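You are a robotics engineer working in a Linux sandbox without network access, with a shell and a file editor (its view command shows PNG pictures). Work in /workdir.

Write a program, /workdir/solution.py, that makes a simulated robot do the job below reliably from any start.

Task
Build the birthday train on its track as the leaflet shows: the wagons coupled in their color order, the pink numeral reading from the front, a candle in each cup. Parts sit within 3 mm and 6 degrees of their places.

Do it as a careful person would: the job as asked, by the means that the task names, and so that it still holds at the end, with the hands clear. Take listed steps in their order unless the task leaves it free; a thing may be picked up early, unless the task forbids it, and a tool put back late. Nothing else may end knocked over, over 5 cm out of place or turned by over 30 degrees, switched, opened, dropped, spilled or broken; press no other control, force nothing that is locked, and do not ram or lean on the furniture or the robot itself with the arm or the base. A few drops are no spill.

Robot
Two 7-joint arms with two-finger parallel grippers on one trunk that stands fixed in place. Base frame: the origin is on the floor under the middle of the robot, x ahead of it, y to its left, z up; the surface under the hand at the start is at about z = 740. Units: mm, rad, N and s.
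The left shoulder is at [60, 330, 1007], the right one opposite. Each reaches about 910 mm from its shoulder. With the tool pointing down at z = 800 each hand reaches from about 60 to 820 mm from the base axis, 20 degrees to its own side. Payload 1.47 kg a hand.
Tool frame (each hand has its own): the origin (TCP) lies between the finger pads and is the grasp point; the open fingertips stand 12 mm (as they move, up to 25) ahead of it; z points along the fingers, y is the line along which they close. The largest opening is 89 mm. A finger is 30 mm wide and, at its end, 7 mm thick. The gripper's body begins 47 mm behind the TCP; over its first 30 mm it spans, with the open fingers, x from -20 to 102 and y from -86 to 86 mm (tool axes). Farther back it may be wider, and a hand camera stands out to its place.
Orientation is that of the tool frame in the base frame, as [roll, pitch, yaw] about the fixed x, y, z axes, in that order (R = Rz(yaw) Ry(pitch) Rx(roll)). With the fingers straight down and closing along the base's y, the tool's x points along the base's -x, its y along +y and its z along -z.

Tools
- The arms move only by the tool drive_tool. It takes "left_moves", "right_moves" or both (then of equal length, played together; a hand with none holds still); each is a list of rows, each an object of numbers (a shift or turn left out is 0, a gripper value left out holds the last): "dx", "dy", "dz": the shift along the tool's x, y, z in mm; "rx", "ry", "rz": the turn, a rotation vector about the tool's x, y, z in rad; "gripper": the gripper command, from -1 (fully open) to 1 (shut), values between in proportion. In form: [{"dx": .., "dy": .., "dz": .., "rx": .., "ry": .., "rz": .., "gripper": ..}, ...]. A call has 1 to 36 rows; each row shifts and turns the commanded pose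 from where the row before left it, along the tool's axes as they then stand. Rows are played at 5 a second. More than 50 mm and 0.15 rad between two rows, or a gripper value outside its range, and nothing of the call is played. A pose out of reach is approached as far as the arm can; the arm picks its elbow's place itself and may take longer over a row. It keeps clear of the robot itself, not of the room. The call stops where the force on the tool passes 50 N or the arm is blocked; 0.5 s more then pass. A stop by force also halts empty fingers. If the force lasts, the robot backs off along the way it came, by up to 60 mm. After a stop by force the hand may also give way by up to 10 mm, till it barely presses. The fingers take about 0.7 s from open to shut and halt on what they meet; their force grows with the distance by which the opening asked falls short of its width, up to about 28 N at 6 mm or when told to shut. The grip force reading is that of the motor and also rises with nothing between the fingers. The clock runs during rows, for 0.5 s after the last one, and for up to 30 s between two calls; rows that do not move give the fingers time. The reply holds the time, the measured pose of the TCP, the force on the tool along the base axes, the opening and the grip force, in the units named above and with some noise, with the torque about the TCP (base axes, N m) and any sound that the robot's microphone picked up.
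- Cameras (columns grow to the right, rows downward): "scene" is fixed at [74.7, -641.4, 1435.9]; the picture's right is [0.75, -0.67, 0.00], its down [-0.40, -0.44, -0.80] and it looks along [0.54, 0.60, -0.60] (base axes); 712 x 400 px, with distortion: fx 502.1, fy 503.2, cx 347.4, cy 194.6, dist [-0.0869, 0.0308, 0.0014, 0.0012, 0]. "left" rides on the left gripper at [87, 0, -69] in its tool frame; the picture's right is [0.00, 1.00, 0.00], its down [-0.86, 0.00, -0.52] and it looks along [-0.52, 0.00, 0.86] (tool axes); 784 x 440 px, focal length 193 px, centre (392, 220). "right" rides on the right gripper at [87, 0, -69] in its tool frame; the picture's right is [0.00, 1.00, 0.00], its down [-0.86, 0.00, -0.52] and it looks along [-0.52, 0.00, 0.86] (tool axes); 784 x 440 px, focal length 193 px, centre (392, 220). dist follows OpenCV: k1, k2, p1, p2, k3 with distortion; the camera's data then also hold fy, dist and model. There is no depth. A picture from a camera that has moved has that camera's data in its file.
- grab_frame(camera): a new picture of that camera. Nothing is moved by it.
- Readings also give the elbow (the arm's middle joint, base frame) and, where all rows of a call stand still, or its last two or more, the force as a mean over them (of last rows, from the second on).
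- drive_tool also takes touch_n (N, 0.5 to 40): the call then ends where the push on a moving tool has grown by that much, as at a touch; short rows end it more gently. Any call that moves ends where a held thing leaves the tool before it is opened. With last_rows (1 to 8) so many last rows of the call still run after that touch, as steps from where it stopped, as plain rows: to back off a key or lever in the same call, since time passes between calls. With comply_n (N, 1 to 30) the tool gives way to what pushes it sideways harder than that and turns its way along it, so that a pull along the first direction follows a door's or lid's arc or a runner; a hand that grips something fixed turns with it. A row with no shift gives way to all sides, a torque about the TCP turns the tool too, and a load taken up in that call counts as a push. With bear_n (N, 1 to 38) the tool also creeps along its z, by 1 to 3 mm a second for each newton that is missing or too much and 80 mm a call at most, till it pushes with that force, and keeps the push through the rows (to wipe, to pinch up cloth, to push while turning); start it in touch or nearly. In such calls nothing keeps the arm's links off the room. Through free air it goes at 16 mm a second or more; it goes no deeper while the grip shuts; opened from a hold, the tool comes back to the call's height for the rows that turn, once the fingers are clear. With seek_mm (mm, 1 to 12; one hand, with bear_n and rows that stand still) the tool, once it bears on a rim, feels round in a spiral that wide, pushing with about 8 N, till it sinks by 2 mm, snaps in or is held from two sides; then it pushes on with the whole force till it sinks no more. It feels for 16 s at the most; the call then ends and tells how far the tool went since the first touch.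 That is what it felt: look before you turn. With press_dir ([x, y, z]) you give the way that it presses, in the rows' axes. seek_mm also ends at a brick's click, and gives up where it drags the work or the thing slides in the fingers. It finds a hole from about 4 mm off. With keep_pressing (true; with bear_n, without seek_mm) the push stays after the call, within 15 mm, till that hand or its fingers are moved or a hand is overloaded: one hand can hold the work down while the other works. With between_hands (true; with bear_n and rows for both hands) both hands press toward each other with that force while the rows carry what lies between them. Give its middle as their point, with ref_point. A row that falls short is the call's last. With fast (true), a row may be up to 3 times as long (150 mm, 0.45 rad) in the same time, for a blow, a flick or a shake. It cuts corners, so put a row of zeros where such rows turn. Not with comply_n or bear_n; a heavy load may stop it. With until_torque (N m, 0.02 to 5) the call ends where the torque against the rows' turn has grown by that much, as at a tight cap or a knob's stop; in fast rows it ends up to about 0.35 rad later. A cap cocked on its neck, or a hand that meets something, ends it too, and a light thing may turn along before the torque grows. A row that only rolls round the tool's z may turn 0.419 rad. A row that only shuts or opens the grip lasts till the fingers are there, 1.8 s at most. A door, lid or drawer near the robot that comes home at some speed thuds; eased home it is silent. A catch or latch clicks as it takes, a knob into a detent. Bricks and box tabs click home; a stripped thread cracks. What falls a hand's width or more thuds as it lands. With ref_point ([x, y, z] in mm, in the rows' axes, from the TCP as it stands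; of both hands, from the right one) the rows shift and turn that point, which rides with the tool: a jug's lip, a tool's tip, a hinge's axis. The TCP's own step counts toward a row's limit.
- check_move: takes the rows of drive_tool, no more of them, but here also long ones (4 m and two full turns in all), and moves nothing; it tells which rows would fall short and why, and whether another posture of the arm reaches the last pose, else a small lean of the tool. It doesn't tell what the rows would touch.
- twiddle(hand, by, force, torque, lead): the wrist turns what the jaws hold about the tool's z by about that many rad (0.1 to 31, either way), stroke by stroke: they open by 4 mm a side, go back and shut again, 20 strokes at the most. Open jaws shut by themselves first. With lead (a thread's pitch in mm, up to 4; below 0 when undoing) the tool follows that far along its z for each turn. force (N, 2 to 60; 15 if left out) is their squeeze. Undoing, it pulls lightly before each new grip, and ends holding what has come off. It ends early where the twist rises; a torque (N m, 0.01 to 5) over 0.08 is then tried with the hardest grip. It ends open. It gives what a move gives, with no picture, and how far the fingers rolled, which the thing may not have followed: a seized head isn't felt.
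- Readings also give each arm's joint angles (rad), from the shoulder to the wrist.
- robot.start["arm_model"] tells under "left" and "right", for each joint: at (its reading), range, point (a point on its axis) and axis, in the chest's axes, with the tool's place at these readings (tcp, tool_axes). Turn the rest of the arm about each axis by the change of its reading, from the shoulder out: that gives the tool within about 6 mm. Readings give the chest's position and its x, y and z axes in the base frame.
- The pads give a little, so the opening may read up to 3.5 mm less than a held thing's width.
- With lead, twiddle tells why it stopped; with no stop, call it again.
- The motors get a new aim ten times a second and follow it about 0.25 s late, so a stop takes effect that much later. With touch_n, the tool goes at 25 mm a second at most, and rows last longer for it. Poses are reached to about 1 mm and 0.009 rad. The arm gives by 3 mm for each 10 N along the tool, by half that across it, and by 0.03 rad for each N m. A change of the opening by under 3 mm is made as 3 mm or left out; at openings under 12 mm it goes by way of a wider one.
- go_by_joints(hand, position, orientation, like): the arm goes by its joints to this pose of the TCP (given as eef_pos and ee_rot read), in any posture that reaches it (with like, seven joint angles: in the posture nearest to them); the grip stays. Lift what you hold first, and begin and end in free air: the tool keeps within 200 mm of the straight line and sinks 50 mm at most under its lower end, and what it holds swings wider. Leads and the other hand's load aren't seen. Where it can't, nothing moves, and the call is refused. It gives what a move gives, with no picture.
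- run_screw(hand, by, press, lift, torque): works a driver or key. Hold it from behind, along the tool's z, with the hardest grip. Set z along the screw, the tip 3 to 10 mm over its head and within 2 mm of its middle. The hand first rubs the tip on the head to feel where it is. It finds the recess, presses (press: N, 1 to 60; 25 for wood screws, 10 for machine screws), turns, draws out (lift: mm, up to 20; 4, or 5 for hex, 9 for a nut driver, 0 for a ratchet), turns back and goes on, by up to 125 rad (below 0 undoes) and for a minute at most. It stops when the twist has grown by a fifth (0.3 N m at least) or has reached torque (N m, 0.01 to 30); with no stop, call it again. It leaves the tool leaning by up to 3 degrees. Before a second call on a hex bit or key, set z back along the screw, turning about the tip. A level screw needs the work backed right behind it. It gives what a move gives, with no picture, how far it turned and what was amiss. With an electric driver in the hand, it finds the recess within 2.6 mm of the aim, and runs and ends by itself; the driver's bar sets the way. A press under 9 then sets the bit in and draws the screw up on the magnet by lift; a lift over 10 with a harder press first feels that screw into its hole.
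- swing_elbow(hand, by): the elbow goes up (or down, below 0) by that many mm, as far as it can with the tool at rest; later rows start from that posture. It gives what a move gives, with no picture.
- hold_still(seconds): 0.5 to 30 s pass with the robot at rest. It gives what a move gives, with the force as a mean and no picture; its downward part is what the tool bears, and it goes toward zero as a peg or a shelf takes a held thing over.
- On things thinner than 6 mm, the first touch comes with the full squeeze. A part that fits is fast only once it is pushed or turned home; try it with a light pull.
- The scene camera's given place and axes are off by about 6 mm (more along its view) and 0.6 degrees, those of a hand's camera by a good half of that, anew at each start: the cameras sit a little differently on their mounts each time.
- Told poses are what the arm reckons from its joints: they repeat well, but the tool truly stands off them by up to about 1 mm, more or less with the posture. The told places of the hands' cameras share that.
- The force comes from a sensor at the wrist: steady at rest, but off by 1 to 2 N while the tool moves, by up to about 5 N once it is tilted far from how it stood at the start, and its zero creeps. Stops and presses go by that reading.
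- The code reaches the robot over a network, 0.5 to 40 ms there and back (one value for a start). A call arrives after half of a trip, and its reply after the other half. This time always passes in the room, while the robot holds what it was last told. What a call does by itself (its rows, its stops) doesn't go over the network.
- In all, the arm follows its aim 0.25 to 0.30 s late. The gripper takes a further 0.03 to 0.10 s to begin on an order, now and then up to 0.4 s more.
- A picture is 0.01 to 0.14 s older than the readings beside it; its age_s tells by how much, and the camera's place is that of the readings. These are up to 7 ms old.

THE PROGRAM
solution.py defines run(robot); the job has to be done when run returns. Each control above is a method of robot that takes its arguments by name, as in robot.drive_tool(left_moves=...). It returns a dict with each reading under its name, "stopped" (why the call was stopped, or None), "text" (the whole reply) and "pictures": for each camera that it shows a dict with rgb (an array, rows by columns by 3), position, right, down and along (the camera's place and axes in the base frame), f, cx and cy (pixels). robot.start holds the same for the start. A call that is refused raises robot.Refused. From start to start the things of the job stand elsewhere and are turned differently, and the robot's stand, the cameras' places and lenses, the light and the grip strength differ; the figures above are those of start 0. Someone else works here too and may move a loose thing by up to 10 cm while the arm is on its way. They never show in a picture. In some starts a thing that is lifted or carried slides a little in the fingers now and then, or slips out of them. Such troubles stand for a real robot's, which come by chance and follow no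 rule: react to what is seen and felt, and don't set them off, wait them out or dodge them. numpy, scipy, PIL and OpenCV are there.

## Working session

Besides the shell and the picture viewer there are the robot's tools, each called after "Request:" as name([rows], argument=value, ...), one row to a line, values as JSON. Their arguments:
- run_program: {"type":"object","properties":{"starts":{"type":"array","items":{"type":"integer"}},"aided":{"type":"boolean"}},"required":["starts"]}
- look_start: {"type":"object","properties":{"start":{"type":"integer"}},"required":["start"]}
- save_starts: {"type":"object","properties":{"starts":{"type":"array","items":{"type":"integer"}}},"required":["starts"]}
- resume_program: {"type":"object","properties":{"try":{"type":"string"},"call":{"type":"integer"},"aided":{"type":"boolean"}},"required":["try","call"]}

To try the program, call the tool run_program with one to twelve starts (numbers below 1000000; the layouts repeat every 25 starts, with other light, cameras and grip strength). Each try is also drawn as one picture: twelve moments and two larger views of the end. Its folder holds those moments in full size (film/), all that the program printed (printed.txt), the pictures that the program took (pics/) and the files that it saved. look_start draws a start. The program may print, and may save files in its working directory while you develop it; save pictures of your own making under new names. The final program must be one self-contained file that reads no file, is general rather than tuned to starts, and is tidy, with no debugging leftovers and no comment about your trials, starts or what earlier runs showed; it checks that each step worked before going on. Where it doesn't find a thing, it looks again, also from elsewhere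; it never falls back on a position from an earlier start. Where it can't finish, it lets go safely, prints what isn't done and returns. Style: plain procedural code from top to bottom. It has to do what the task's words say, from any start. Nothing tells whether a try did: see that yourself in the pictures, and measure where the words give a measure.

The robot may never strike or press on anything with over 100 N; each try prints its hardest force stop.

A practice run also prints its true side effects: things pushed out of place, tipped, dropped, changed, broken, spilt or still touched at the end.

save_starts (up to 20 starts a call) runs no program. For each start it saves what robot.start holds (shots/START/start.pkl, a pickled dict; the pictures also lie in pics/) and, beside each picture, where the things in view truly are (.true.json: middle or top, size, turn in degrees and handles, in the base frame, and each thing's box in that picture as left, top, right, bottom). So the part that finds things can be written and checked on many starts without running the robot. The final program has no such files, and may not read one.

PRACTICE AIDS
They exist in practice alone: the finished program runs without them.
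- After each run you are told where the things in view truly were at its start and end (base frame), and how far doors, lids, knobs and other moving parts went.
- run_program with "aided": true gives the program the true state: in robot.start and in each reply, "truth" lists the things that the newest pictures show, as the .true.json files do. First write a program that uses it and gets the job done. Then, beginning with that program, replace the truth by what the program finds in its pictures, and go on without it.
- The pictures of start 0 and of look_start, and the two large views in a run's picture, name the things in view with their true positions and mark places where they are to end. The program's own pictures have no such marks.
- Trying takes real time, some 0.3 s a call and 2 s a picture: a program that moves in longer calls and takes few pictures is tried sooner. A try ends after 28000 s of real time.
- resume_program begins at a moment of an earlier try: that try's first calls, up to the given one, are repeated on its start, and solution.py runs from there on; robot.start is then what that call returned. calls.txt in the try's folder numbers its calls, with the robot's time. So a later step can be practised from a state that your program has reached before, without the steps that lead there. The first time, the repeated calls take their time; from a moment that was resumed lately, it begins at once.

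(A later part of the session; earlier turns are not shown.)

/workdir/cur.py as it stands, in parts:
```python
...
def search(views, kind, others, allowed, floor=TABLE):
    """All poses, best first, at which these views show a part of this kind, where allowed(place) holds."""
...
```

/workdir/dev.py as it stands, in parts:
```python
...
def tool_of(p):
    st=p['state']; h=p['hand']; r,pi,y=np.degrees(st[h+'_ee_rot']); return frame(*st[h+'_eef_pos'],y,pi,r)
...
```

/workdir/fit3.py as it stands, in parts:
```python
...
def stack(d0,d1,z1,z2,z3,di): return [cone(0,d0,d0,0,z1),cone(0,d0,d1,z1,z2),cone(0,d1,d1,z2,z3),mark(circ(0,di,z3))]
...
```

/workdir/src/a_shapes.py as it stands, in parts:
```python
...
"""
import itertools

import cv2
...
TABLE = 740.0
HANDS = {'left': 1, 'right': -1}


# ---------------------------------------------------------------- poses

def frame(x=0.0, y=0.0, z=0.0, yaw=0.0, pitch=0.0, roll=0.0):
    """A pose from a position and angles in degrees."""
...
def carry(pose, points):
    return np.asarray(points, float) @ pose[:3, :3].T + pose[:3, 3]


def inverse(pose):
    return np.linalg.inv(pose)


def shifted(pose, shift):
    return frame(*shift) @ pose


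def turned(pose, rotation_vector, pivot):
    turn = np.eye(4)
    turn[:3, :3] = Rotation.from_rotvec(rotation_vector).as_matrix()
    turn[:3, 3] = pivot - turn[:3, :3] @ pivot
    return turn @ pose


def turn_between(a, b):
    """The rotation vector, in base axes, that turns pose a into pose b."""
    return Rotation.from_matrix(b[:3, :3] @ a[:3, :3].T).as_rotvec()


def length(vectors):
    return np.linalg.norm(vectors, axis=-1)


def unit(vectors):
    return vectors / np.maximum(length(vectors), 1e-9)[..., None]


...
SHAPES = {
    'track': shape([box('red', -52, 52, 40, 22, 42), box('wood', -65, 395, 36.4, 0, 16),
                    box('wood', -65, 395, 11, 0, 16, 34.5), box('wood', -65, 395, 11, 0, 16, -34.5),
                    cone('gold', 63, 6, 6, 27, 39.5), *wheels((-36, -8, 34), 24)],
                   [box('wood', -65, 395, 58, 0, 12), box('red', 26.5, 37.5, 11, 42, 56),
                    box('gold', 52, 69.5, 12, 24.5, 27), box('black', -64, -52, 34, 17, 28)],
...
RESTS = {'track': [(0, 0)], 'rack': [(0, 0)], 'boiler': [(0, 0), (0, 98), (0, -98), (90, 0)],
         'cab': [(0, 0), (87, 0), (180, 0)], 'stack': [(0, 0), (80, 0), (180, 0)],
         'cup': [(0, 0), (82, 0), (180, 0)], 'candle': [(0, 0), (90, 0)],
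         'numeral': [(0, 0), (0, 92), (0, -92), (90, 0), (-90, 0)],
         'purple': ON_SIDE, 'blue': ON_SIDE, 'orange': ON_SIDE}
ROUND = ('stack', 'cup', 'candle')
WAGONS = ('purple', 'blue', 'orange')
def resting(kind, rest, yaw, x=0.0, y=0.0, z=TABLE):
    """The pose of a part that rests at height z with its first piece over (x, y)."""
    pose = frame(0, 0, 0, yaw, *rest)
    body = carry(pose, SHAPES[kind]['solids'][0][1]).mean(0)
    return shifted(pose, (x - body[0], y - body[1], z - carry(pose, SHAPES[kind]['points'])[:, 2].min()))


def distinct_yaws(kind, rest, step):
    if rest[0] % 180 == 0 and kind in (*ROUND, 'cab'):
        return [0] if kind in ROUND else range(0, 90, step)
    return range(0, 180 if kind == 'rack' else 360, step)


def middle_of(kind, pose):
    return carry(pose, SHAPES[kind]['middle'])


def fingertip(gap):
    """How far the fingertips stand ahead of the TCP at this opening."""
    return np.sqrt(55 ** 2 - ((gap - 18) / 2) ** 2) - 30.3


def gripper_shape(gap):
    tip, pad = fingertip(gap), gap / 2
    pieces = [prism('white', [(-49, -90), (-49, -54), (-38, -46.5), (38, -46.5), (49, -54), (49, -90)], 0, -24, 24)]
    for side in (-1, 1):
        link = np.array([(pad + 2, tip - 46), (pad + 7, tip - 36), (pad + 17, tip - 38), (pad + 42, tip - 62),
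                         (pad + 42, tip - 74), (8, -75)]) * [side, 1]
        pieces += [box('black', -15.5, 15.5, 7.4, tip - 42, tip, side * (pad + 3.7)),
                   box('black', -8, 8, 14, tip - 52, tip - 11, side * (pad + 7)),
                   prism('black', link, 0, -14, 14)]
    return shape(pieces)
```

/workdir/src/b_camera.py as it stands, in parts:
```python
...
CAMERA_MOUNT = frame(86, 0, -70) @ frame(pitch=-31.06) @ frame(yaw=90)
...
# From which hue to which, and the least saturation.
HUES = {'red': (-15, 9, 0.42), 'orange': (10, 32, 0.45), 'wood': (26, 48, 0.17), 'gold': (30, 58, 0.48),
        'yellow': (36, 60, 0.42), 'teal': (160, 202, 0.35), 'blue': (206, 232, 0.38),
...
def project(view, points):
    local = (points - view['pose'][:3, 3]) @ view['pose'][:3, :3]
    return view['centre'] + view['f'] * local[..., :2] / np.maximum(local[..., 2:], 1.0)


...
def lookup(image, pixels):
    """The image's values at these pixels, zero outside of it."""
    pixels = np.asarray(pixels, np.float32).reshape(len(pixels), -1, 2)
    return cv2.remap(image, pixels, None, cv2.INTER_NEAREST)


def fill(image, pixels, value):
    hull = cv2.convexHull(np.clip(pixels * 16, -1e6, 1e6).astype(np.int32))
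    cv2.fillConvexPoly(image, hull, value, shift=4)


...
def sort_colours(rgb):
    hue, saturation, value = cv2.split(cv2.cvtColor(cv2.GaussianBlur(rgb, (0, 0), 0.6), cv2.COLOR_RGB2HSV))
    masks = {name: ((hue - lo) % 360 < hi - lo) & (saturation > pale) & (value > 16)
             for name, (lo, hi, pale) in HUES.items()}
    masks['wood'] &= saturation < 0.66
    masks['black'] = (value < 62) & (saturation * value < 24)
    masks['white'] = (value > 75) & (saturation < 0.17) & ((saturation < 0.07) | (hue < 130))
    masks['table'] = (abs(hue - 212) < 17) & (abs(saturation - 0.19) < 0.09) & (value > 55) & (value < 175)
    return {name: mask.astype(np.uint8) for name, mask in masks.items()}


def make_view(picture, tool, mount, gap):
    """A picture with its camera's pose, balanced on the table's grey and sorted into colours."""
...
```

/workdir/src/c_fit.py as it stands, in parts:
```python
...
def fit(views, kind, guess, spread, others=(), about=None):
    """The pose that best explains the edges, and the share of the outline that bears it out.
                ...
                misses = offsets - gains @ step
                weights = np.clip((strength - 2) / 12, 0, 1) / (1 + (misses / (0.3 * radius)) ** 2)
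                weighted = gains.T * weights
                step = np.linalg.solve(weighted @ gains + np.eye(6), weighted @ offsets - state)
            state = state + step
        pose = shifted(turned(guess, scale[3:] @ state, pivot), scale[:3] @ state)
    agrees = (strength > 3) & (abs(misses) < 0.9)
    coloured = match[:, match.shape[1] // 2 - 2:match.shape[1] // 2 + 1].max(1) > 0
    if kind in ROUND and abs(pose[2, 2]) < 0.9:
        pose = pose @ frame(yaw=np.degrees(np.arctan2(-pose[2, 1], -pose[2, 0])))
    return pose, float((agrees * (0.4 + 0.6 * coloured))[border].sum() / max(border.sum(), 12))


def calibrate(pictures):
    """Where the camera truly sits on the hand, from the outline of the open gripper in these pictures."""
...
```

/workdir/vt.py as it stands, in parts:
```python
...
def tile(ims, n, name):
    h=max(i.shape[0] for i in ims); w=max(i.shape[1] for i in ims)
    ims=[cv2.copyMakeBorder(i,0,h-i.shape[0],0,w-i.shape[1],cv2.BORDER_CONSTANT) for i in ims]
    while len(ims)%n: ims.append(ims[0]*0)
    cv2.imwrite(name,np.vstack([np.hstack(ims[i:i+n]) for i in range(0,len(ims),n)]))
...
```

View /workdir/view/f.png

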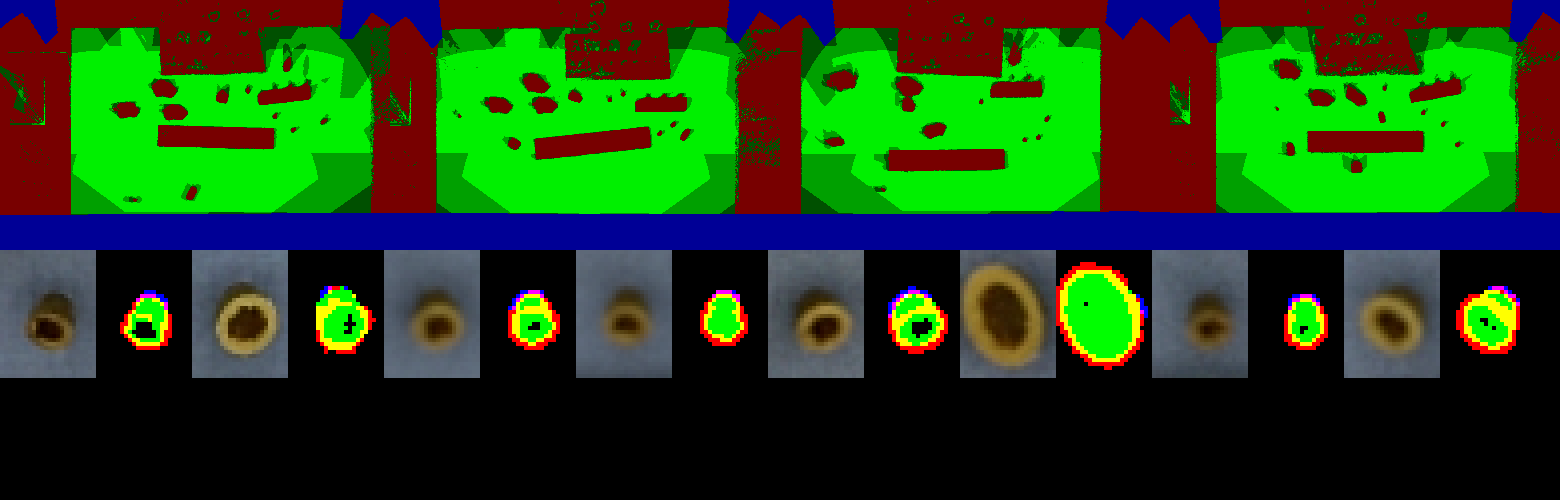

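```bash
cd /workdir && python3 - <<'E'
s=open('src/b_camera.py').read()
s=s.replace("'gold': (30, 58, 0.48)","'gold': (22, 58, 0.5)")
s=s.replace("    masks['wood'] &= saturation < 0.66\n","    masks['gold'] |= masks['wood'] & (cv2.dilate(masks['gold'].astype(np.uint8), None) > 0)\n    masks['wood'] &= saturation < 0.66\n")
open('src/b_camera.py','w').write(s)
s=open('src/c_fit.py').read()
s=s.replace("""    if kind in ROUND and abs(pose[2, 2]) < 0.9:
        pose = pose @ frame(yaw=np.degrees(np.arctan2(-pose[2, 1], -pose[2, 0])))
""","")
open('src/c_fit.py','w').write(s)
s=open('src/a_shapes.py').read()
s=s.replace('''def middle_of(''','''def look_alikes(kind, pose, step=15):
    """The poses that leave the part looking the same."""
    if kind in ROUND and abs(pose[2, 2]) < 0.97:
        pose = pose @ frame(yaw=np.degrees(np.arctan2(pose[2, 1], pose[2, 0])))
    return [pose @ frame(yaw=yaw) for yaw in range(0, 360, step if kind in ROUND else 90 if kind == 'cab' else 360)]


def nearest_alike(kind, pose, other):
    return max(look_alikes(kind, pose, 2), key=lambda alike: (alike[:3, :3] * other[:3, :3]).sum())


def middle_of(''')
s=s.replace('''def fingertip(gap):''','''def apart(kind, pose, other):
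    """The distance in mm and the angle in degrees between two poses of a part."""
    return (length(middle_of(kind, pose) - middle_of(kind, other)),
            np.degrees(length(turn_between(nearest_alike(kind, pose, other), other))))


def fingertip(gap):''')
s=s.replace("def gripper_shape(gap):","@functools.lru_cache(maxsize=None)\ndef gripper_shape(gap):").replace("import itertools\n","import functools\nimport itertools\n")
s=s.replace("HANDS = {'left': 1, 'right': -1}\n",'''HANDS = {'left': 1, 'right': -1}


class Setback(Exception):
    """A step didn't go as planned; look again and try anew."""
''')
open('src/a_shapes.py','w').write(s)
E
cat > src/e_room.py <<'E'


# ---------------------------------------------------------------- what stands in the way
# Maps hold heights over the table in cells of 1 mm: rows along x, columns along y.

MAP_SIZE = (1152, 1600)
MAP_CORNER = np.array([0.0, -800.0])


def cells(points):
    index = (np.asarray(points)[..., :2] - MAP_CORNER).astype(int)
    return index[..., 0].clip(0, MAP_SIZE[0] - 1), index[..., 1].clip(0, MAP_SIZE[1] - 1)


def square(size):
    return np.ones((size, size), np.uint8)


def heights_of(things):
    heights = np.zeros(MAP_SIZE, np.uint8)
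    solids = [carry(thing['pose'], points) for thing in things for _, points in SHAPES[thing['kind']]['solids']]
    for points in sorted(solids, key=lambda solid: solid[:, 2].max()):
        fill(heights, (points[:, :2] - MAP_CORNER)[:, ::-1], max(1, round(points[:, 2].max() - TABLE)))
    return heights


def bare_table(views):
    """The cells that these views show as bare table top."""
    x, y = np.mgrid[2:MAP_SIZE[0]:4, 2:MAP_SIZE[1]:4] + MAP_CORNER[:, None, None]
    grid = np.dstack([x, y, np.full(x.shape, TABLE)])
    bare = np.zeros(x.shape, np.uint8)
    for view in views:
        near = length(grid - view['pose'][:3, 3]) < 750
        bare |= lookup(view['colours']['table'] & view['open'], project(view, grid)) & near
    bare = cv2.morphologyEx(cv2.medianBlur(bare, 3), cv2.MORPH_OPEN, square(5))
    _, labels, stats, _ = cv2.connectedComponentsWithStats(bare, connectivity=4)
    largest = (labels == 1 + stats[1:, 4].argmax()) if len(stats) > 1 else bare
    return np.kron(largest, square(4)).astype(np.uint8)


def surroundings(bare, things):
    """Heights for the large areas that aren't the table: the leaning leaflet and all beyond the edges."""
    known = bare | (cv2.dilate(heights_of(things), square(21)) > 0)
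    foreign = cv2.morphologyEx(1 - known, cv2.MORPH_OPEN, square(91)) > 0
    rows = np.arange(MAP_SIZE[0])[:, None]
    last_table = np.maximum.accumulate(np.where(foreign, -1, rows), axis=0)
    heights = np.where(last_table < 0, 1, np.minimum(1.8 * (rows - last_table), 255))
    heights[:, (~foreign).sum(0) < 300] = 255
    return heights.astype(np.uint8)


def obstacle_maps(world, leave_out=None):
    """The heights of everything, widened for the fingers, for the hand's body and for the wrist."""
    heights = np.maximum(world['surroundings'], heights_of(known_things(world, leave_out)))
    return {name: cv2.dilate(heights, square(size)) for name, size in (('fingers', 5), ('body', 17), ('wrist', 101))}


def known_things(world, leave_out=None):
    return [thing for thing in world['things'] if thing['pose'] is not None and thing is not leave_out]


def shapes_of(things):
    return [(SHAPES[thing['kind']], thing['pose']) for thing in things]


def box_points(xs, ys, zs, spacing):
    """Points all over a box's surface."""
    axes = [np.linspace(lo, hi, int(np.ceil(abs(hi - lo) / spacing)) + 1) for lo, hi in (xs, ys, zs)]
    points = np.array(list(itertools.product(*axes)))
    return points[((points == points.min(0)) | (points == points.max(0))).any(1)]


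@functools.lru_cache(maxsize=None)
def hand_points(width, opening):
    """Points on the fingers, as they sweep between width and opening, and on the rest of the hand."""
    tip, inner, outer = fingertip(max(width, 18)), width / 2 + 1.5, opening / 2
    fingers = np.vstack([box_points((-15.5, 15.5), (inner, outer + 7.4), (tip - 13, tip), 6.5),
                         box_points((-15.5, 15.5), (inner, outer + 7.4), (tip - 42, tip - 23), 16),
                         box_points((-8, 8), (outer + 14, outer + 14), (tip - 35, tip - 11), 8)])
    links = np.vstack([box_points((-14, 14), (outer + out, outer + out), (tip - back, tip - back), 14)
                       for out, back in ((17, 38), (29, 50), (42, 62), (42, 76))])
    body = np.vstack([links, links * [1, -1, 1], box_points((-24, 24), (-48, 48), (-79, -47), 16),
                      box_points((-40, 40), (-50, 50), (-130, -90), 25), box_points((54, 102), (-30, 30), (-79, -47), 16)])
    return np.vstack([fingers, fingers * [1, -1, 1]]), body


def posture(shoulder, tools):
    """For the elbow-up arm: its stretch, the wrist's twist and bend, and points along wrist and forearm."""
    along = tools[:, :3, 2]
    hub = wrist = tools[:, :3, 3] - 247 * along
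    for _ in range(3):
        arm = wrist - shoulder
        stretch = length(arm)
        fold = np.arccos(np.clip((stretch ** 2 + 351 ** 2 - 298 ** 2) / (2 * 351 * stretch), -1, 1))
        slope = np.arcsin(arm[:, 2] / stretch) - fold - 0.22
        forearm = np.column_stack([unit(arm[:, :2]) * np.cos(slope)[:, None], np.sin(slope)])
        offset = unit(forearm - (forearm * along).sum(1)[:, None] * along)
        wrist = hub - 76 * offset
    twist = -np.arctan2((offset * tools[:, :3, 1]).sum(1), (offset * tools[:, :3, 0]).sum(1))
    bend = np.arccos((forearm * along).sum(1).clip(-1, 1))
    return length(wrist - shoulder), twist, bend, np.stack([hub, hub + 80 * along, wrist, wrist - 90 * forearm], 1)


def height_over(heights, tools, points):
    points = points @ tools[:, :3, :3].transpose(0, 2, 1) + tools[:, None, :3, 3]
    return (points[..., 2] - heights[cells(points)]).min(1) - TABLE


def clearance(world, maps, hand, tools, width, opening):
    """How far the hand could sink from each of these poses before it meets something."""
    fingers, body = hand_points(round(width), round(opening))
    arm = posture(world['shoulder'][hand], tools)[3]
    return np.min([height_over(maps['fingers'], tools, fingers), height_over(maps['body'], tools, body) - 4,
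                   (arm[..., 2] - maps['wrist'][cells(arm)]).min(1) - TABLE - 62], 0)
E
cat > src/f_motion.py <<'E'


# ---------------------------------------------------------------- moving the arms

RESTING_JOINTS = [0, -0.5, 0, 2.4, 0, 1.25, 0]


def hand_pose(x, y, z, heading, lean=0.0):
    """The tool pointing down with its camera toward heading, the fingers leaning that way by lean."""
    return frame(x, y, z, heading, -lean, 180)


def raised(pose, height):
    return shifted(pose, (0, 0, height))


def tool_pose(world, hand):
    roll, pitch, yaw = np.degrees(world['state'][hand + '_ee_rot'])
    return frame(*world['state'][hand + '_eef_pos'], yaw, pitch, roll)


def finger_gap(world, hand):
    return world['state'][hand + '_finger_gap']


def wrist_twist(world, hand):
    model = world['robot'].start['arm_model'][hand]
    return world['state'][hand + '_joint angles'][6] * np.sign(np.dot(model['axis'][6], model['tool_axes'][2]))


def glide(world, hand, start, end, step, turn_step, twist=None):
    """Evenly spaced poses from start to end, turning the way round that the wrist allows."""
    if twist is None:
        twist = wrist_twist(world, hand)
    axis = np.cross(start[:3, 2], end[:3, 2])
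    swing = unit(axis) * np.arctan2(length(axis), start[:3, 2] @ end[:3, 2])
    rest = inverse(turned(start, swing, start[:3, 3])) @ end
    spin = np.arctan2(rest[1, 0], rest[0, 0])
    wanted = posture(world['shoulder'][hand], end[None])[1][0] - twist
    if abs(spin) > 0.5 or length(end[:3, 3] - start[:3, 3]) > 150:
        spin += 2 * np.pi * np.round((wanted - spin) / (2 * np.pi))
    shift = end[:3, 3] - start[:3, 3]
    count = int(np.ceil(max(length(shift) / step, np.hypot(spin, length(swing)) / turn_step, 1e-3)))
    return np.array([shifted(turned(start, swing * t, start[:3, 3]), shift * t) @ frame(yaw=np.degrees(spin * t))
                     for t in np.linspace(0, 1, count + 1)])


def rows_through(poses):
    steps = [inverse(before) @ after for before, after in zip(poses, poses[1:])]
    return [dict(zip(('dx', 'dy', 'dz', 'rx', 'ry', 'rz'), map(float, [*step[:3, 3], *turn_between(np.eye(4), step)])))
            for step in steps]


def play(world, hand, rows, **options):
    """Plays rows, and tells why they were stopped, if they were. Notices when the held part is gone."""
    for first in range(0, len(rows), 36):
        world['state'] = world['robot'].drive_tool(**{hand + '_moves': rows[first:first + 36]}, **options)
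        if world['state']['stopped']:
            break
    held = world['held']
    if held and finger_gap(world, hand) < held['width'] - 5:
        world['aim'][hand] = tool_pose(world, hand)
        held['thing'].update(pose=None, last_seen=world['aim'][hand][:3, 3])
        world['held'] = None
        raise Setback('it slipped out of the fingers')
    return world['state']['stopped']


def follow(world, hand, poses):
    """Goes through the poses, the first of which is the present aim, and lets the arm settle."""
    stopped = play(world, hand, rows_through([*poses, poses[-1]]))
    if not stopped and length((tool_pose(world, hand) - poses[-1])[:3, 3]) > 1.8:
        stopped = play(world, hand, rows_through([poses[-1]] * 3))
    tool = tool_pose(world, hand)
    miss = (tool - poses[-1])[:3, 3]
    trust = 0.25 if length(miss) < 2 and not stopped else 1.0
    world['aim'][hand] = shifted(turned(poses[-1], trust * turn_between(poses[-1], tool), poses[-1][:3, 3]), trust * miss)
    if stopped or length(miss) > 8:
        raise Setback('the arm fell short' + (f' ({stopped})' if stopped else ''))


def move(world, hand, pose, step=20.0):
    follow(world, hand, glide(world, hand, world['aim'][hand], pose, step, 0.1))


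def lower(world, hand, depth, step, force):
    """Goes straight down by depth, or until the push reaches force. Tells whether it touched."""
    start = world['aim'][hand]
    poses = glide(world, hand, start, raised(start, -depth), step, 0.1)
    touched = play(world, hand, rows_through(poses), touch_n=force)
    world['aim'][hand] = raised(start, tool_pose(world, hand)[2, 3] - start[2, 3] if touched else -depth)
    return bool(touched)


def set_gap(world, hand, gap):
    play(world, hand, [{'gripper': float(np.clip(1 - gap / 44.4, -1, 1))}])


def travel(world, hand, end):
    """Goes to end over everything in the way, and no higher than needed."""
    held, start = world['held'], world['aim'][hand]
    maps = obstacle_maps(world, held and held['thing'])
    fine = glide(world, hand, start, end, 8, 0.03)
    gap = finger_gap(world, hand)
    room = clearance(world, maps, hand, fine, gap, gap) - (8 if held else 20)
    if held:
        model = SHAPES[held['thing']['kind']]
        load = carry(held['pose'], box_points(*zip(model['points'].min(0), model['points'].max(0)), 12))
        room = np.minimum(room, height_over(maps['body'], fine, load) - 12)
    needed = fine[:, 2, 3] + np.maximum(-room, 0)
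    needed = np.minimum(np.maximum.accumulate(needed), np.maximum.accumulate(needed[::-1])[::-1])
    corners = [*range(0, len(fine) - 1, 4), len(fine) - 1]
    way = [raised(fine[i], needed[max(i - 4, 0):i + 5].max() - fine[i, 2, 3]) for i in corners]
    poses = [start]
    for corner in [way[0], way[0], *way, way[-1], end]:
        poses += list(glide(world, hand, poses[-1], corner, 30 if held else 45, 0.14)[1:])
    follow(world, hand, poses)


def in_reach(world, hand, stops):
    """Whether the robot says that the hand can go through these poses, from where it is now."""
    poses, twist = [world['aim'][hand]], None
    for stop in stops:
        poses += list(glide(world, hand, poses[-1], stop, 250, 1.0, twist)[1:])
        twist = posture(world['shoulder'][hand], stop[None])[1][0]
    try:
        return 'fall short' not in world['robot'].check_move(**{hand + '_moves': rows_through(poses)})['text']
    except world['robot'].Refused:
        return False


def home(world, hand):
    x, y, _ = world['shoulder'][hand]
    return hand_pose(x + 280, y + 130 * HANDS[hand], TABLE + 260, 25 * HANDS[hand])


def settle_posture(world, hand):
    """Takes the empty hand home by its joints, elbow up and wrist in mid range. Begin in free air."""
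    pose = home(world, hand)
    try:
        world['state'] = world['robot'].go_by_joints(
            hand=hand, position=pose[:3, 3].tolist(), like=RESTING_JOINTS,
            orientation=Rotation.from_matrix(pose[:3, :3]).as_euler('xyz').tolist())
    except world['robot'].Refused:
        return False
    world['aim'][hand] = tool_pose(world, hand)
    return True


def park(world, hand):
    if length((world['aim'][hand] - home(world, hand))[:3, 3]) > 10:
        try:
            travel(world, hand, home(world, hand))
        except Setback:
            move(world, hand, raised(world['aim'][hand], max(0, TABLE + 200 - world['aim'][hand][2, 3])))
        settle_posture(world, hand)


def use_hand(world, hand):
    park(world, 'left' if hand == 'right' else 'right')


def look(world, hand):
    picture = world['robot'].grab_frame(camera=hand)['pictures'][hand]
    return make_view(picture, tool_pose(world, hand), world['mount'][hand], round(finger_gap(world, hand)))
E
cat > src/g_plan.py <<'E'


# ---------------------------------------------------------------- choosing hand and grasp

# Where the pads take a part: the turn of the closing line from the part's y, the width there,
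# the point between the pads, how far the fingertips reach past it, and a cost.
GRIPS = {'boiler': [(0, 32, (0, 0, 25), 8, 0)], 'cab': [(0, 40, (0, 0, 44.5), 10.5, 0)],
         'stack': [(0, 25, (0, 0, 27), 8, 0)], 'cup': [(0, 22, (0, 0, 15.5), 4.3, 0)],
         'candle': [(0, 12, (0, 0, 52), 10, 0)],
         'numeral': [(0, 12, (3, 0, 40), 10, 0), (90, 40, (0, 0, 27.5), 8, 0.5)],
         **{kind: [(0, 40, (0, 0, 26), 4.5, 0)] for kind in WAGONS}}
# That point's offset from the pad's middle line, a limit to the fingertips' reach past it, and a cost.
PAD_PLACES = [(0, 99, 0), (7, 99, 0.5), (-7, 99, 0.5), (0, 3, 0.8), (7, 3, 1.0), (-7, 3, 1.0),
              (12.5, 3, 1.6), (-12.5, 3, 1.6)]
PITCHES = [quarter + angle for quarter in range(0, 360, 90) for angle in (0, 10, 20, 35, 45, 55, 70, 80)]
HOVER = 45.0
SLACK = 9.0


@functools.lru_cache(maxsize=None)
def grasps(kind):
    """The tool's poses in the part's frame at which only the pads meet it, their widths and costs."""
    model, found = SHAPES[kind], []
    for (turn, width, point, depth, cost), pitch, flip, (side, limit, extra) in itertools.product(
            GRIPS[kind], PITCHES, (0, 180), PAD_PLACES):
        tool = (frame(*point, turn, pitch) @ frame(yaw=flip, roll=180)
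                @ frame(side, 0, min(depth, limit) - fingertip(width)))
        points = carry(tool, np.vstack(hand_points(width, width + SLACK)))
        points = points[length(points - model['middle']) < model['radius'] + 1]
        outside = points @ model['planes'][:, :3].T - model['planes'][:, 3]
        if (np.maximum.reduceat(outside, model['first'], axis=1) > 0.7).all():
            found.append((tool, width, cost + extra))
    return tuple(map(np.array, zip(*found)))


def tool_costs(world, maps, hand, tools, widths):
    """How awkward each tool pose is for this hand; infinite where it is out of reach or meets something."""
    costs = np.full(len(tools), np.inf)
    tilt = np.degrees(np.arccos((-tools[:, 2, 2]).clip(-1, 1)))
    index = np.nonzero((tilt < 62) & (abs(tools[:, 2, 1]) < 0.55) & (tools[:, 1, 3] * HANDS[hand] > -330))[0]
    stretch, twist, bend, _ = posture(world['shoulder'][hand], frame(z=HOVER) @ tools[index])
    costs[index] = np.where((stretch < 640) & (stretch > 220) & (abs(twist) < 2.8) & (bend > 0.3),
                            (tilt[index] / 35) ** 2 + 6 * tools[index, 2, 1] ** 2 + np.maximum(stretch - 610, 0) / 40
                            + 2 * np.maximum(abs(twist) - 2.2, 0) + 3 * np.maximum(0.6 - bend, 0), np.inf)
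    for banned_hand, banned in world['banned']:
        if banned_hand == hand:
            costs[(length((tools - banned)[:, :3, 3]) < 30) & ((tools * banned)[:, :3, :3].sum((1, 2)) > 2.95)] = np.inf
    for width in set(widths):
        index = np.nonzero(np.isfinite(costs) & (widths == width))[0]
        room = clearance(world, maps, hand, tools[index], width, width + SLACK)
        costs[index] += np.where(room > 1.2, 0.15 * np.maximum(3 - room, 0), np.inf)
    return costs


def grasp_costs(world, maps, kind, poses):
    """For each hand and grasp: the least cost over these poses of the part, and which pose gives it."""
    tools, widths, _ = grasps(kind)
    everywhere = (np.array(poses)[:, None] @ tools).reshape(-1, 4, 4)
    costs = np.array([tool_costs(world, maps, hand, everywhere, np.tile(widths, len(poses))) for hand in HANDS])
    costs = costs.reshape(2, len(poses), -1)
    return costs.min(1), costs.argmin(1)


def free_spots(world, maps, kind, near):
    """A few open places on the table, close to the points given."""
    bare = (maps['fingers'] == 0) & (cv2.morphologyEx(world['bare'], cv2.MORPH_CLOSE, square(91)) > 0)
    room = cv2.distanceTransform(bare.astype(np.uint8), cv2.DIST_L2, 3)
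    spots = np.array(list(itertools.product(range(300, 700, 20), range(-480, 481, 20))), float)
    spare = room[cells(spots)] - SHAPES[kind]['radius']
    costs = sum(length(spots - point[:2]) for point in near) / 500 - np.minimum(spare, 110) / 80
    chosen = []
    for index in np.argsort(costs):
        if spare[index] > 25 and len(chosen) < 6 and all(length(spots[index] - spot) > 110 for spot, _ in chosen):
            chosen.append((spots[index], costs[index] - costs.min()))
    return chosen


def stopovers(world, maps, kind, pose, goal):
    """Poses in which the part may be set down on its way, with their costs."""
    rests = RESTS[kind][:1] if pose[2, 2] > 0.8 else RESTS[kind]
    return [(resting(kind, rest, yaw, *spot), cost + (rest != (0, 0)))
            for spot, cost in free_spots(world, maps, kind, (pose[:3, 3], goal[:3, 3]))
            for rest in rests for yaw in distinct_yaws(kind, rest, 30)]


def plan_transfer(world, thing, goal):
    """The first leg of the cheapest way to get the part to its goal."""
    kind, pose = thing['kind'], thing['pose']
    maps = obstacle_maps(world, thing)
    tools, widths, grip_costs = grasps(kind)
    sources = look_alikes(kind, pose)
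    if kind in (*WAGONS, 'boiler'):
        pivot = frame(*GRIPS[kind][0][2])
        sources += [pose @ pivot @ frame(roll=roll) @ inverse(pivot) for roll in (-20, -13, -7, 7, 13, 20)]
    at_source, source_index = grasp_costs(world, maps, kind, sources)
    places = [goal]
    costs, choices = ([found] for found in grasp_costs(world, maps, kind, look_alikes(kind, goal)))
    onward = np.array(costs)
    if (at_source + costs[0] + grip_costs).min() > 6:
        extras = [0]
        for place, extra in stopovers(world, maps, kind, pose, goal):
            for column, entry in zip((places, extras, costs, choices),
                                     (place, extra, *grasp_costs(world, maps, kind, look_alikes(kind, place, 30)))):
                column.append(entry)
        costs, remaining = np.array(costs), np.append(0, np.full(len(places) - 1, np.inf))
        for _ in range(4):
            onward = costs + remaining[:, None, None]
            remaining[1:] = ((costs + onward.min(0) + grip_costs).min((1, 2)) + extras + 4)[1:]
    total = at_source + onward.min(0) + grip_costs
    for side, hand in enumerate(HANDS):
        away = length((world['aim'][hand] - home(world, hand))[:3, 3]) > 10
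        total[side] += abs(pose[1, 3] + goal[1, 3] - 2 * world['shoulder'][hand][1]) / 2000 - 0.15 * away
    side, grasp = np.unravel_index(total.argmin(), total.shape)
    if not np.isfinite(total[side, grasp]):
        raise Setback('no grasp gets it there')
    place = onward[:, side, grasp].argmin()
    source = sources[source_index[side, grasp]]
    thing['pose'] = nearest_alike(kind, pose, source)
    return dict(hand=list(HANDS)[side], width=widths[grasp], grasp=tools[grasp], final=place == 0,
                approach=inverse(thing['pose']) @ source @ tools[grasp],
                target=look_alikes(kind, places[place], 30 if place else 15)[choices[place][side, grasp]])


def checked_plan(world, thing, goal):
    """A plan whose whole way the robot confirms."""
    for attempt in range(12):
        plan = plan_transfer(world, thing, goal)
        hand = plan['hand']
        use_hand(world, hand)
        take, give = thing['pose'] @ plan['approach'], plan['target'] @ plan['grasp']
        there = [raised(take, HOVER + 10), take, raised(take, HOVER)]
        if in_reach(world, hand, [*there, raised(give, HOVER + 10), give]):
            return plan
        if length((world['aim'][hand] - home(world, hand))[:3, 3]) > 10 and attempt == 0:
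            park(world, hand)
        else:
            world['banned'].append((hand, give if in_reach(world, hand, there) else take))
    raise Setback('no way there is in reach')
E
cat > src/h_find.py <<'E'


# ---------------------------------------------------------------- keeping track of the things

LOOSE = ['purple', 'blue', 'orange', 'boiler', 'cab', 'numeral', 'stack'] + ['cup'] * 4
CANDLE_SEATS = [frame(x, 0, 6) for x in (-75, -25, 25, 75)]
# Survey poses for the left hand, as x, y, heading and lean; the right hand mirrors them.
SURVEYS = [[(380, 390, 0, 5), (600, 390, 0, 20), (600, 130, 0, 20), (380, 130, 0, 5)],
           [(300, 430, 90, 25), (560, 430, 90, 25), (600, 200, 70, 10), (560, -20, -90, 10), (290, 60, -90, 15)]]
SEEN_WELL = 0.5


def new_thing(kind):
    return dict(kind=kind, pose=None, last_seen=None, step=None, parent=None)


def things_of(world, kind):
    return [thing for thing in world['things'] if thing['kind'] == kind]


def relocate(world, thing, pose):
    """Gives a thing a new pose, and moves along what sits on it."""
    for child in known_things(world):
        if child['parent'] is thing and thing['pose'] is not None:
            relocate(world, child, pose @ inverse(thing['pose']) @ child['pose'])
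    thing['pose'] = pose


def survey_pictures(world, hand, stations):
    use_hand(world, hand)
    set_gap(world, hand, 89)
    taken = []
    for x, y, heading, lean in stations:
        pose = hand_pose(x, y * HANDS[hand], TABLE + 260, heading * HANDS[hand], lean)
        try:
            travel(world, hand, pose)
        except Setback:
            continue
        taken.append((world['robot'].grab_frame(camera=hand)['pictures'][hand], tool_pose(world, hand)))
    return taken


def survey(world, stations):
    """Views of the whole table from both hands. The first ones also calibrate the cameras."""
    views = []
    for hand in reversed(HANDS):
        taken = survey_pictures(world, hand, stations)
        if taken and world['mount_quality'][hand] < 0.8:
            mount, quality = calibrate([picture for picture, _ in taken])
            if quality > world['mount_quality'][hand]:
                world['mount'][hand], world['mount_quality'][hand] = mount, quality
        views += [make_view(picture, tool, world['mount'][hand], 89) for picture, tool in taken]
    world['bare'] |= bare_table(views)
    world['surroundings'] = surroundings(world['bare'], known_things(world))
    return views


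def on_table(world, place):
    return world['surroundings'][cells(place)] < 110


def find_missing(world, views, kinds):
    """Searches the views for the things of these kinds whose place isn't known."""
    for kind in dict.fromkeys(kinds):
        missing = [thing for thing in things_of(world, kind) if thing['pose'] is None]
        if missing:
            found = search(views, kind, shapes_of(known_things(world)), lambda place: on_table(world, place))
            for thing, (_, pose) in zip(missing, [result for result in found if result[0] > SEEN_WELL]):
                thing.update(pose=pose, parent=None)


def take_stock(world, stations):
    """Finds the track, the rack and all loose parts anew."""
    views = survey(world, stations)
    for thing in world['things']:
        if thing['parent'] is None and thing['kind'] in LOOSE + ['candle']:
            thing['pose'] = None
    for kind in ('track', 'rack'):
        thing = things_of(world, kind)[0]
        others = [other for other in known_things(world, thing) if other['kind'] == 'track']
        found = search(views, kind, shapes_of(others), lambda place: on_table(world, place))
        if found and found[0][0] > SEEN_WELL:
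            pose = found[0][1]
            if kind == 'rack' and thing['pose'] is None:
                for candle, seat in zip(things_of(world, 'candle'), CANDLE_SEATS):
                    candle.update(pose=pose @ seat, parent=thing)
            elif kind == 'rack' and pose[:3, 0] @ thing['pose'][:3, 0] < 0:
                pose = pose @ frame(yaw=180)
            relocate(world, thing, pose)
    find_missing(world, views, LOOSE + ['candle'])
    world['surroundings'] = surroundings(world['bare'], known_things(world))


def look_around(world, place):
    """Views of a place from a few sides, with the hand that is nearer."""
    hand = min(HANDS, key=lambda name: length(world['shoulder'][name] - place))
    use_hand(world, hand)
    set_gap(world, hand, 89)
    outward = place[:2] - world['shoulder'][hand][:2]
    spot = world['shoulder'][hand][:2] + unit(outward) * np.clip(length(outward), 300, 640)
    bearing, views = np.degrees(np.arctan2(outward[1], outward[0])), []
    for heading in (bearing - 110, bearing, bearing + 110):
        try:
            travel(world, hand, hand_pose(*spot, TABLE + 160, heading, 12))
        except Setback:
            continue
        views.append(look(world, hand))
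    return views


def find_again(world, thing):
    """Looks for a lost part: where it was last, then all over the table, then from other sides."""
    if thing['last_seen'] is not None:
        find_missing(world, look_around(world, thing['last_seen']), [thing['kind']])
    for stations in SURVEYS:
        if thing['pose'] is None:
            take_stock(world, stations)
    if thing['pose'] is None:
        raise Setback('it is nowhere to be seen')


def refresh(world, thing, views, spread=None):
    """Fits a thing, after what it sits on, to new views. Tells how well they bear it out."""
    if thing['parent'] is not None:
        refresh(world, thing['parent'], views)
    if spread is None:
        play_room = 2.0 if thing['parent'] is None else 1.5 if thing['kind'] in WAGONS else 0.7
        spread = (play_room, play_room, 0.7 if thing['parent'] is None else 0.3, 0.05, 0.05,
                  0.4 if thing['kind'] == 'track' else 1.2)
    held = world['held']
    others = shapes_of(known_things(world, thing))
    if held:
        others.append((SHAPES[held['thing']['kind']], views[-1]['tool'] @ held['pose']))
    pose, quality = fit(views, thing['kind'], thing['pose'], spread, others)
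    if quality > 0.35:
        relocate(world, thing, nearest_alike(thing['kind'], pose, thing['pose']))
    return quality
E
cat > src/i_handle.py <<'E'


# ---------------------------------------------------------------- picking up and setting down

# How far over its seat a part first meets the rim, peg or pin that takes it.
ENTRY = {'boiler': 8, 'cab': 14, 'stack': 10.5, 'numeral': 10, 'cup': 8, 'candle': 15,
         **dict.fromkeys(WAGONS, 10.2)}
# Where to try when it doesn't go in: along and across the camera's line of sight.
TAPS = [(0, 0), (0, 0), (0.6, 0), (-0.6, 0), (0, 0.5), (0, -0.5), (0, 0), (1.1, 0), (-1.1, 0), (0.6, 0.6),
        (-0.6, -0.6), (0.6, -0.6), (-0.6, 0.6), (0, 1), (0, -1), (1.7, 0), (-1.7, 0), (0, 0), (1.2, 0.8),
        (-1.2, -0.8), (1.2, -0.8), (-1.2, 0.8), (2.5, 0), (-2.5, 0)]


def lose(thing, reason):
    thing.update(last_seen=thing['pose'][:3, 3], pose=None, parent=None, step=None)
    raise Setback(reason)


def sight(world, thing, view):
    """Finds the part in a view from close above, and gives up the plan if it isn't where it was."""
    kind, before = thing['kind'], thing['pose']
    if thing['parent'] is not None:
        if refresh(world, thing, [view], (1.5, 1.5, 0.7, 2, 2, 2)) < 0.35:
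            lose(thing, 'it is no longer there')
        return
    others = shapes_of(known_things(world, thing))
    found = search([view], kind, others, lambda place: length((place - middle_of(kind, before))[:2]) < 45)
    if not found or found[0][0] < SEEN_WELL:
        lose(thing, 'it is no longer there')
    thing['pose'] = nearest_alike(kind, found[0][1], before)
    distance, angle = apart(kind, thing['pose'], before)
    if distance > 10 or angle > 15:
        raise Setback('it lies otherwise than expected')


def pick_up(world, thing, plan):
    kind, hand, width = thing['kind'], plan['hand'], plan['width']
    maps = obstacle_maps(world, thing)
    take = thing['pose'] @ plan['approach']
    opening = next((width + spare for spare in (26, 18)
                    if clearance(world, maps, hand, take[None], width, width + spare)[0] > 1.2), width + SLACK)
    travel(world, hand, raised(take, HOVER))
    set_gap(world, hand, opening)
    views = [look(world, hand)]
    sight(world, thing, views[0])

    take = thing['pose'] @ plan['approach']
    move(world, hand, raised(take, HOVER - 12))
    touched = lower(world, hand, HOVER - 12, 4, 5)
    if touched and world['aim'][hand][2, 3] - take[2, 3] > 3:
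        lose(thing, 'the fingers met something on the way down')
    if touched:
        move(world, hand, raised(world['aim'][hand], 1.5))
    views.append(look(world, hand))
    before = thing['pose']
    tilt = 0.05 if before[2, 2] > 0.999 else 2
    quality = refresh(world, thing, views[1:], (2, 2, 0.3, tilt, tilt, 2))
    if quality < 0.35 or apart(kind, thing['pose'], before)[0] > 3.5:
        lose(thing, 'it was moved')
    refresh(world, thing, views, (1, 1, 0.7, tilt, tilt, 1.5))
    take = thing['pose'] @ plan['approach']
    take = raised(take, world['aim'][hand][2, 3] - take[2, 3])
    if length((take - world['aim'][hand])[:3, 3]) > 0.8 or length(turn_between(take, world['aim'][hand])) > 0.02:
        move(world, hand, take)

    set_gap(world, hand, 0)
    if not width - 4 < finger_gap(world, hand) < width + 2.5:
        set_gap(world, hand, opening)
        lose(thing, 'the fingers closed on something else')
    in_hand, planned = inverse(tool_pose(world, hand)) @ thing['pose'], inverse(plan['grasp'])
    pivot = carry(in_hand, GRIPS[kind][0][2])
    if kind != 'boiler':
        in_hand = turned(in_hand, turn_between(in_hand, planned) * [1, 0, 1], pivot)
    centring = (carry(planned, GRIPS[kind][0][2]) - pivot)[1]
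    world['held'] = dict(thing=thing, hand=hand, width=width, pose=shifted(in_hand, (0, centring, 0)))
    thing.update(pose=None, parent=None, step=None)


def check_grip(world, view):
    """Measures how the part sits in the fingers, in case it has slid."""
    held = world['held']
    kind, tool = held['thing']['kind'], view['tool']
    believed, others = tool @ held['pose'], shapes_of(known_things(world))
    pads = tool @ frame(z=fingertip(held['width']) - 6)
    roll = 4 if kind in ('boiler', 'cab') else 1
    steady, steady_quality = fit([view], kind, believed, (0.3, 0.3, 0.3, roll / 2, 0.5, 0.5), others, pads)
    slid, slid_quality = fit([view], kind, believed, (2.5, 0.4, 3, roll, 6, 0.7), others, pads)
    held['pose'] = inverse(tool) @ nearest_alike(kind, slid if slid_quality > steady_quality + 0.08 else steady, believed)
    return max(steady_quality, slid_quality)


def hold_at(world, pose):
    """The tool pose that puts the held part at this pose."""
    return pose @ inverse(world['held']['pose'])


def height_left(world, target):
    held = world['held']
    return (tool_pose(world, held['hand']) @ held['pose'] - target)[2, 3]


def let_go(world):
    held = world['held']
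    hand, thing = held['hand'], held['thing']
    thing['pose'] = tool_pose(world, hand) @ held['pose']
    world['held'] = None
    set_gap(world, hand, held['width'] + SLACK)
    move(world, hand, raised(world['aim'][hand], HOVER), 12)


def set_down(world, target):
    """Sets the held part on the table."""
    hand, thing = world['held']['hand'], world['held']['thing']
    travel(world, hand, hold_at(world, raised(target, 14)))
    check_grip(world, look(world, hand))
    move(world, hand, hold_at(world, raised(target, 8)))
    lower(world, hand, 16, 1.5, 3)
    let_go(world)
    thing['pose'] = target


def put_away(world):
    """Sets the held part down on the nearest free spot that suits the present grasp."""
    held = world['held']
    hand, kind = held['hand'], held['thing']['kind']
    maps, now = obstacle_maps(world), world['aim'][hand] @ held['pose']
    places = [(alike, cost + length(turn_between(alike, now)) / 3)
              for place, cost in stopovers(world, maps, kind, now, now) for alike in look_alikes(kind, place)]
    tools = np.array([hold_at(world, place) for place, _ in places]).reshape(-1, 4, 4)
    costs = tool_costs(world, maps, hand, tools, np.full(len(tools), held['width'])) + [cost for _, cost in places]
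    for index in np.argsort(costs)[:10]:
        if np.isfinite(costs[index]) and in_reach(world, hand, [raised(tools[index], HOVER), tools[index]]):
            return set_down(world, places[index][0])
    lower(world, hand, world['aim'][hand][2, 3] - TABLE, 3, 3)
    let_go(world)
    held['thing'].update(last_seen=held['thing']['pose'][:3, 3], pose=None)


def seat(world, step, planned):
    """Brings the held part over its place, and feels it in."""
    hand, kind = world['held']['hand'], step['kind']
    entry, support = ENTRY[kind], support_of(world, step)

    def aim_by_eye():
        view = look(world, hand)
        if refresh(world, support, [view]) < 0.35:
            world['doubt'] = True
            raise Setback('its place is not as expected')
        check_grip(world, view)
        return nearest_alike(kind, place_of(world, step), planned)

    travel(world, hand, hold_at(world, raised(planned, entry + 16)))
    target = aim_by_eye()
    for count, (along, across) in enumerate(TAPS):
        if count % 6 == 0:
            move(world, hand, hold_at(world, raised(target, entry + 6)))
            target = aim_by_eye()
        above = hold_at(world, raised(target, entry + 3)) @ frame(along, across)
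        move(world, hand, above)
        lower(world, hand, entry + 7, 1.5, 3)
        if 2.5 < height_left(world, target) < entry - 2:
            lower(world, hand, height_left(world, target) + 3, 1.5, 8)
        if height_left(world, target) < 2.5:
            return
        move(world, hand, raised(world['aim'][hand], entry + 3 - height_left(world, target)))
    raise Setback('it does not go in')
E
cat > src/j_task.py <<'E'


# ---------------------------------------------------------------- the leaflet's steps

def leaflet():
    """Each step: the part, its place, and the earlier step whose part takes it (None for the chassis)."""
    steps = []

    def add(name, kind, on, x, z):
        steps.append(dict(name=name, kind=kind, on=on, offset=frame(x, 0, z)))
        return steps[-1]

    boiler = add('boiler', 'boiler', None, -19.1, 33.7)
    add('cab', 'cab', None, 32, 42)
    add('smoke stack', 'stack', boiler, -16, 43)
    wagons = [add(f'{kind} wagon', kind, None, 114 + 102 * i, 12) for i, kind in enumerate(WAGONS)]
    add('numeral', 'numeral', wagons[0], 0, 20)
    cups = [add(f'cup {i + 1}', 'cup', wagon_step, x, 22)
            for i, (wagon_step, x) in enumerate(itertools.product(wagons[1:], (-22, 22)))]
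    for i, cup in enumerate(cups):
        add(f'candle {i + 1}', 'candle', cup, 0, 5)
    return steps


def part_of(world, step):
    """The thing that this step has put in place, if any."""
    return next((thing for thing in world['things'] if thing['step'] is step), None)


def base_of(world, step):
    return things_of(world, 'track')[0] if step['on'] is None else part_of(world, step['on'])


def support_of(world, step):
    """The thing whose hole, peg or pin takes this step's part."""
    if step['kind'] in WAGONS[1:]:
        return things_of(world, WAGONS[WAGONS.index(step['kind']) - 1])[0]
    return base_of(world, step)


def place_of(world, step):
    base = base_of(world, step)['pose']
    place = frame(*carry(base, step['offset'][:3, 3]), np.degrees(np.arctan2(base[1, 0], base[0, 0])))
    if step['kind'] in WAGONS[1:]:
        miss = (carry(support_of(world, step)['pose'], (51, 0, 0)) - carry(place, (-51, 0, 0))) * [1, 1, 0]
        place = shifted(place, unit(miss) * max(length(miss) - 0.4, 0))
    return place


def sits_right(world, thing, views):
    """Whether the views show the part in its place."""
    place = place_of(world, thing['step'])
    relocate(world, thing, nearest_alike(thing['kind'], place, thing['pose']))
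    quality = refresh(world, thing, views, (1.5, 1.5, 0.7, 2, 2, 2))
    distance, angle = apart(thing['kind'], thing['pose'], place_of(world, thing['step']))
    return quality > 0.35 and distance < 2.8 and angle < 6


def choose_part(world, step):
    """A part for the step: the one found loose on the table before one in the rack, the nearest first."""
    goal = place_of(world, step)[:3, 3]
    spare = [thing for thing in things_of(world, step['kind']) if thing['step'] is None]
    return min(spare, key=lambda thing: (thing['pose'] is not None, thing['parent'] is not None,
                                         0 if thing['pose'] is None else length(thing['pose'][:3, 3] - goal)))


def work_on(world, step):
    """One leg of a step: takes the part to its place, or to where it can be gripped better."""
    if world['doubt']:
        world['doubt'] = False
        take_stock(world, SURVEYS[0])
    thing = choose_part(world, step)
    if thing['pose'] is None:
        find_again(world, thing)
    plan = checked_plan(world, thing, place_of(world, step))
    pick_up(world, thing, plan)
    if not plan['final']:
        return set_down(world, plan['target'])
    seat(world, step, plan['target'])
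    let_go(world)
    thing.update(step=step, parent=base_of(world, step))
    if not sits_right(world, thing, [look(world, plan['hand'])]):
        if not sits_right(world, thing, look_around(world, thing['pose'][:3, 3])):
            lose(thing, 'it does not sit right')


def recover(world):
    """Gets both hands empty and up after a setback."""
    for _ in range(3):
        try:
            if world['held']:
                put_away(world)
            for hand in HANDS:
                if world['aim'][hand][2, 3] < TABLE + 150:
                    move(world, hand, raised(world['aim'][hand], HOVER), 12)
            return
        except Setback as setback:
            print('  and then:', setback)


def carry_out(world, step):
    world['banned'] = []
    for _ in range(10):
        try:
            work_on(world, step)
        except Setback as setback:
            print(f"{step['name']}: {setback}")
            recover(world)
        if part_of(world, step):
            print(f"{step['name']}: in place")
            return True
    return False


def begin(robot):
    """Sets up what is known, brings the arms into a known posture and finds the things."""
    chest = np.array(robot.start['chest position'])
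    world = dict(robot=robot, state=robot.start, held=None, doubt=False, banned=[],
                 things=[new_thing(kind) for kind in ['track', 'rack', *LOOSE] + ['candle'] * 4],
                 shoulder={hand: chest + robot.start['arm_model'][hand]['point'][1] for hand in HANDS},
                 mount=dict.fromkeys(HANDS, CAMERA_MOUNT), mount_quality=dict.fromkeys(HANDS, 0.0),
                 bare=np.zeros(MAP_SIZE, np.uint8), surroundings=np.zeros(MAP_SIZE, np.uint8))
    world['aim'] = {hand: tool_pose(world, hand) for hand in HANDS}
    for hand in [hand for hand in HANDS if not settle_posture(world, hand)]:
        park(world, hand)
    for stations in SURVEYS:
        if any(thing['pose'] is None for thing in world['things']):
            take_stock(world, stations)
    return world


def run(robot):
    world, steps = begin(robot), leaflet()
    if things_of(world, 'track')[0]['pose'] is not None:
        for step in steps:
            if not carry_out(world, step):
                break
    for hand in HANDS:
        park(world, hand)
    undone = [step['name'] for step in steps if not part_of(world, step)]
    print('Not done: ' + ', '.join(undone) if undone else 'The train is built.')
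E
cat > t_plan.py <<'E'
from dev import *
for s in (8,13,0):
    D=pickle.load(open(f'runs/012_start{s}/log.pkl','rb'))
    for p in D['survey'][::3]:
        h=p['hand']; r=posture(np.array([60,330*HANDS[h],1007]),tool_of(p)[None]); j=p['state'][h+'_joint angles']; print(h,np.round([r[0][0],r[1][0],r[2][0]],2),j)
D=pickle.load(open(f'runs/013_start0/log.pkl','rb'))
for p in D['four']+D['rack']:
    h=p['hand']; r=posture(np.array([60,330*HANDS[h],1007]),tool_of(p)[None]); j=p['state'][h+'_joint angles']; print(h,np.round([r[0][0],r[1][0],r[2][0]],2),j)
for k in GRIPS: t=time.time(); print(k,len(grasps(k)[0]),round(time.time()-t,2))
E
python3 t_plan.py
```

```text
left [294.57  -2.99   1.04] [0.948, -1.096, -0.766, 2.55, -0.777, 1.372, -2.576]
left [487.79  -3.06   0.96] [-0.99, 0.23, 0.995, 1.841, -0.227, 0.972, -3.056]
right [524.24  -2.71   1.02] [-1.967, -0.41, 2.194, 1.658, 0.309, 1.045, -2.969]
left [295.85  -2.99   1.04] [0.836, -1.004, -0.716, 2.559, -0.689, 1.29, -2.656]
left [488.53  -3.06   0.96] [-0.986, 0.23, 0.993, 1.84, -0.229, 0.972, -3.058]
right [523.91  -2.71   1.02] [-1.716, -0.864, 1.613, 1.611, 0.895, 1.304, 2.99]
left [294.95  -2.99   1.04] [1.026, -1.162, -0.789, 2.538, -0.833, 1.44, -2.522]
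left [487.44  -3.06   0.96] [-1.002, 0.23, 1.007, 1.841, -0.232, 0.976, -3.053]
right [524.32  -2.72   1.02] [1.077, 0.365, -0.819, 1.662, 0.232, 1.031, -2.922]
right [565.17   0.7    1.3 ] [-0.187, 0.787, -0.101, 1.428, 0.483, 1.319, 0.663]
right [5.7617e+02 2.1000e-01 1.3600e+00] [-0.08, 0.766, -0.045, 1.358, 0.112, 1.358, 0.192]
right [ 5.793e+02 -3.600e-01  1.340e+00] [-0.024, 0.796, 0.033, 1.339, -0.168, 1.335, -0.351]
right [476.49  -1.34   0.83] [-0.29, 0.415, 0.18, 1.897, -0.101, 0.836, -1.278]
right [441.32  -1.17   0.66] [-0.019, 0.457, 0.115, 2.046, -0.953, 0.689, -1.138]
right [540.07   1.65   0.81] [-0.026, 0.679, 0.07, 1.583, 0.398, 0.791, 1.672]
right [4.7018e+02 2.5100e+00 2.7000e-01] [0.23, 0.553, -0.066, 1.916, 0.504, 0.283, 2.431]
right [578.81   1.36   1.07] [0.119, 0.728, 0.016, 1.339, -0.017, 1.073, 1.363]
boiler 512 0.05
cab 512 0.03
stack 512 0.03
cup 512 0.03
candle 512 0.04
numeral 844 0.07
purple 80 0.05
blue 80 0.05
orange 80 0.05
```

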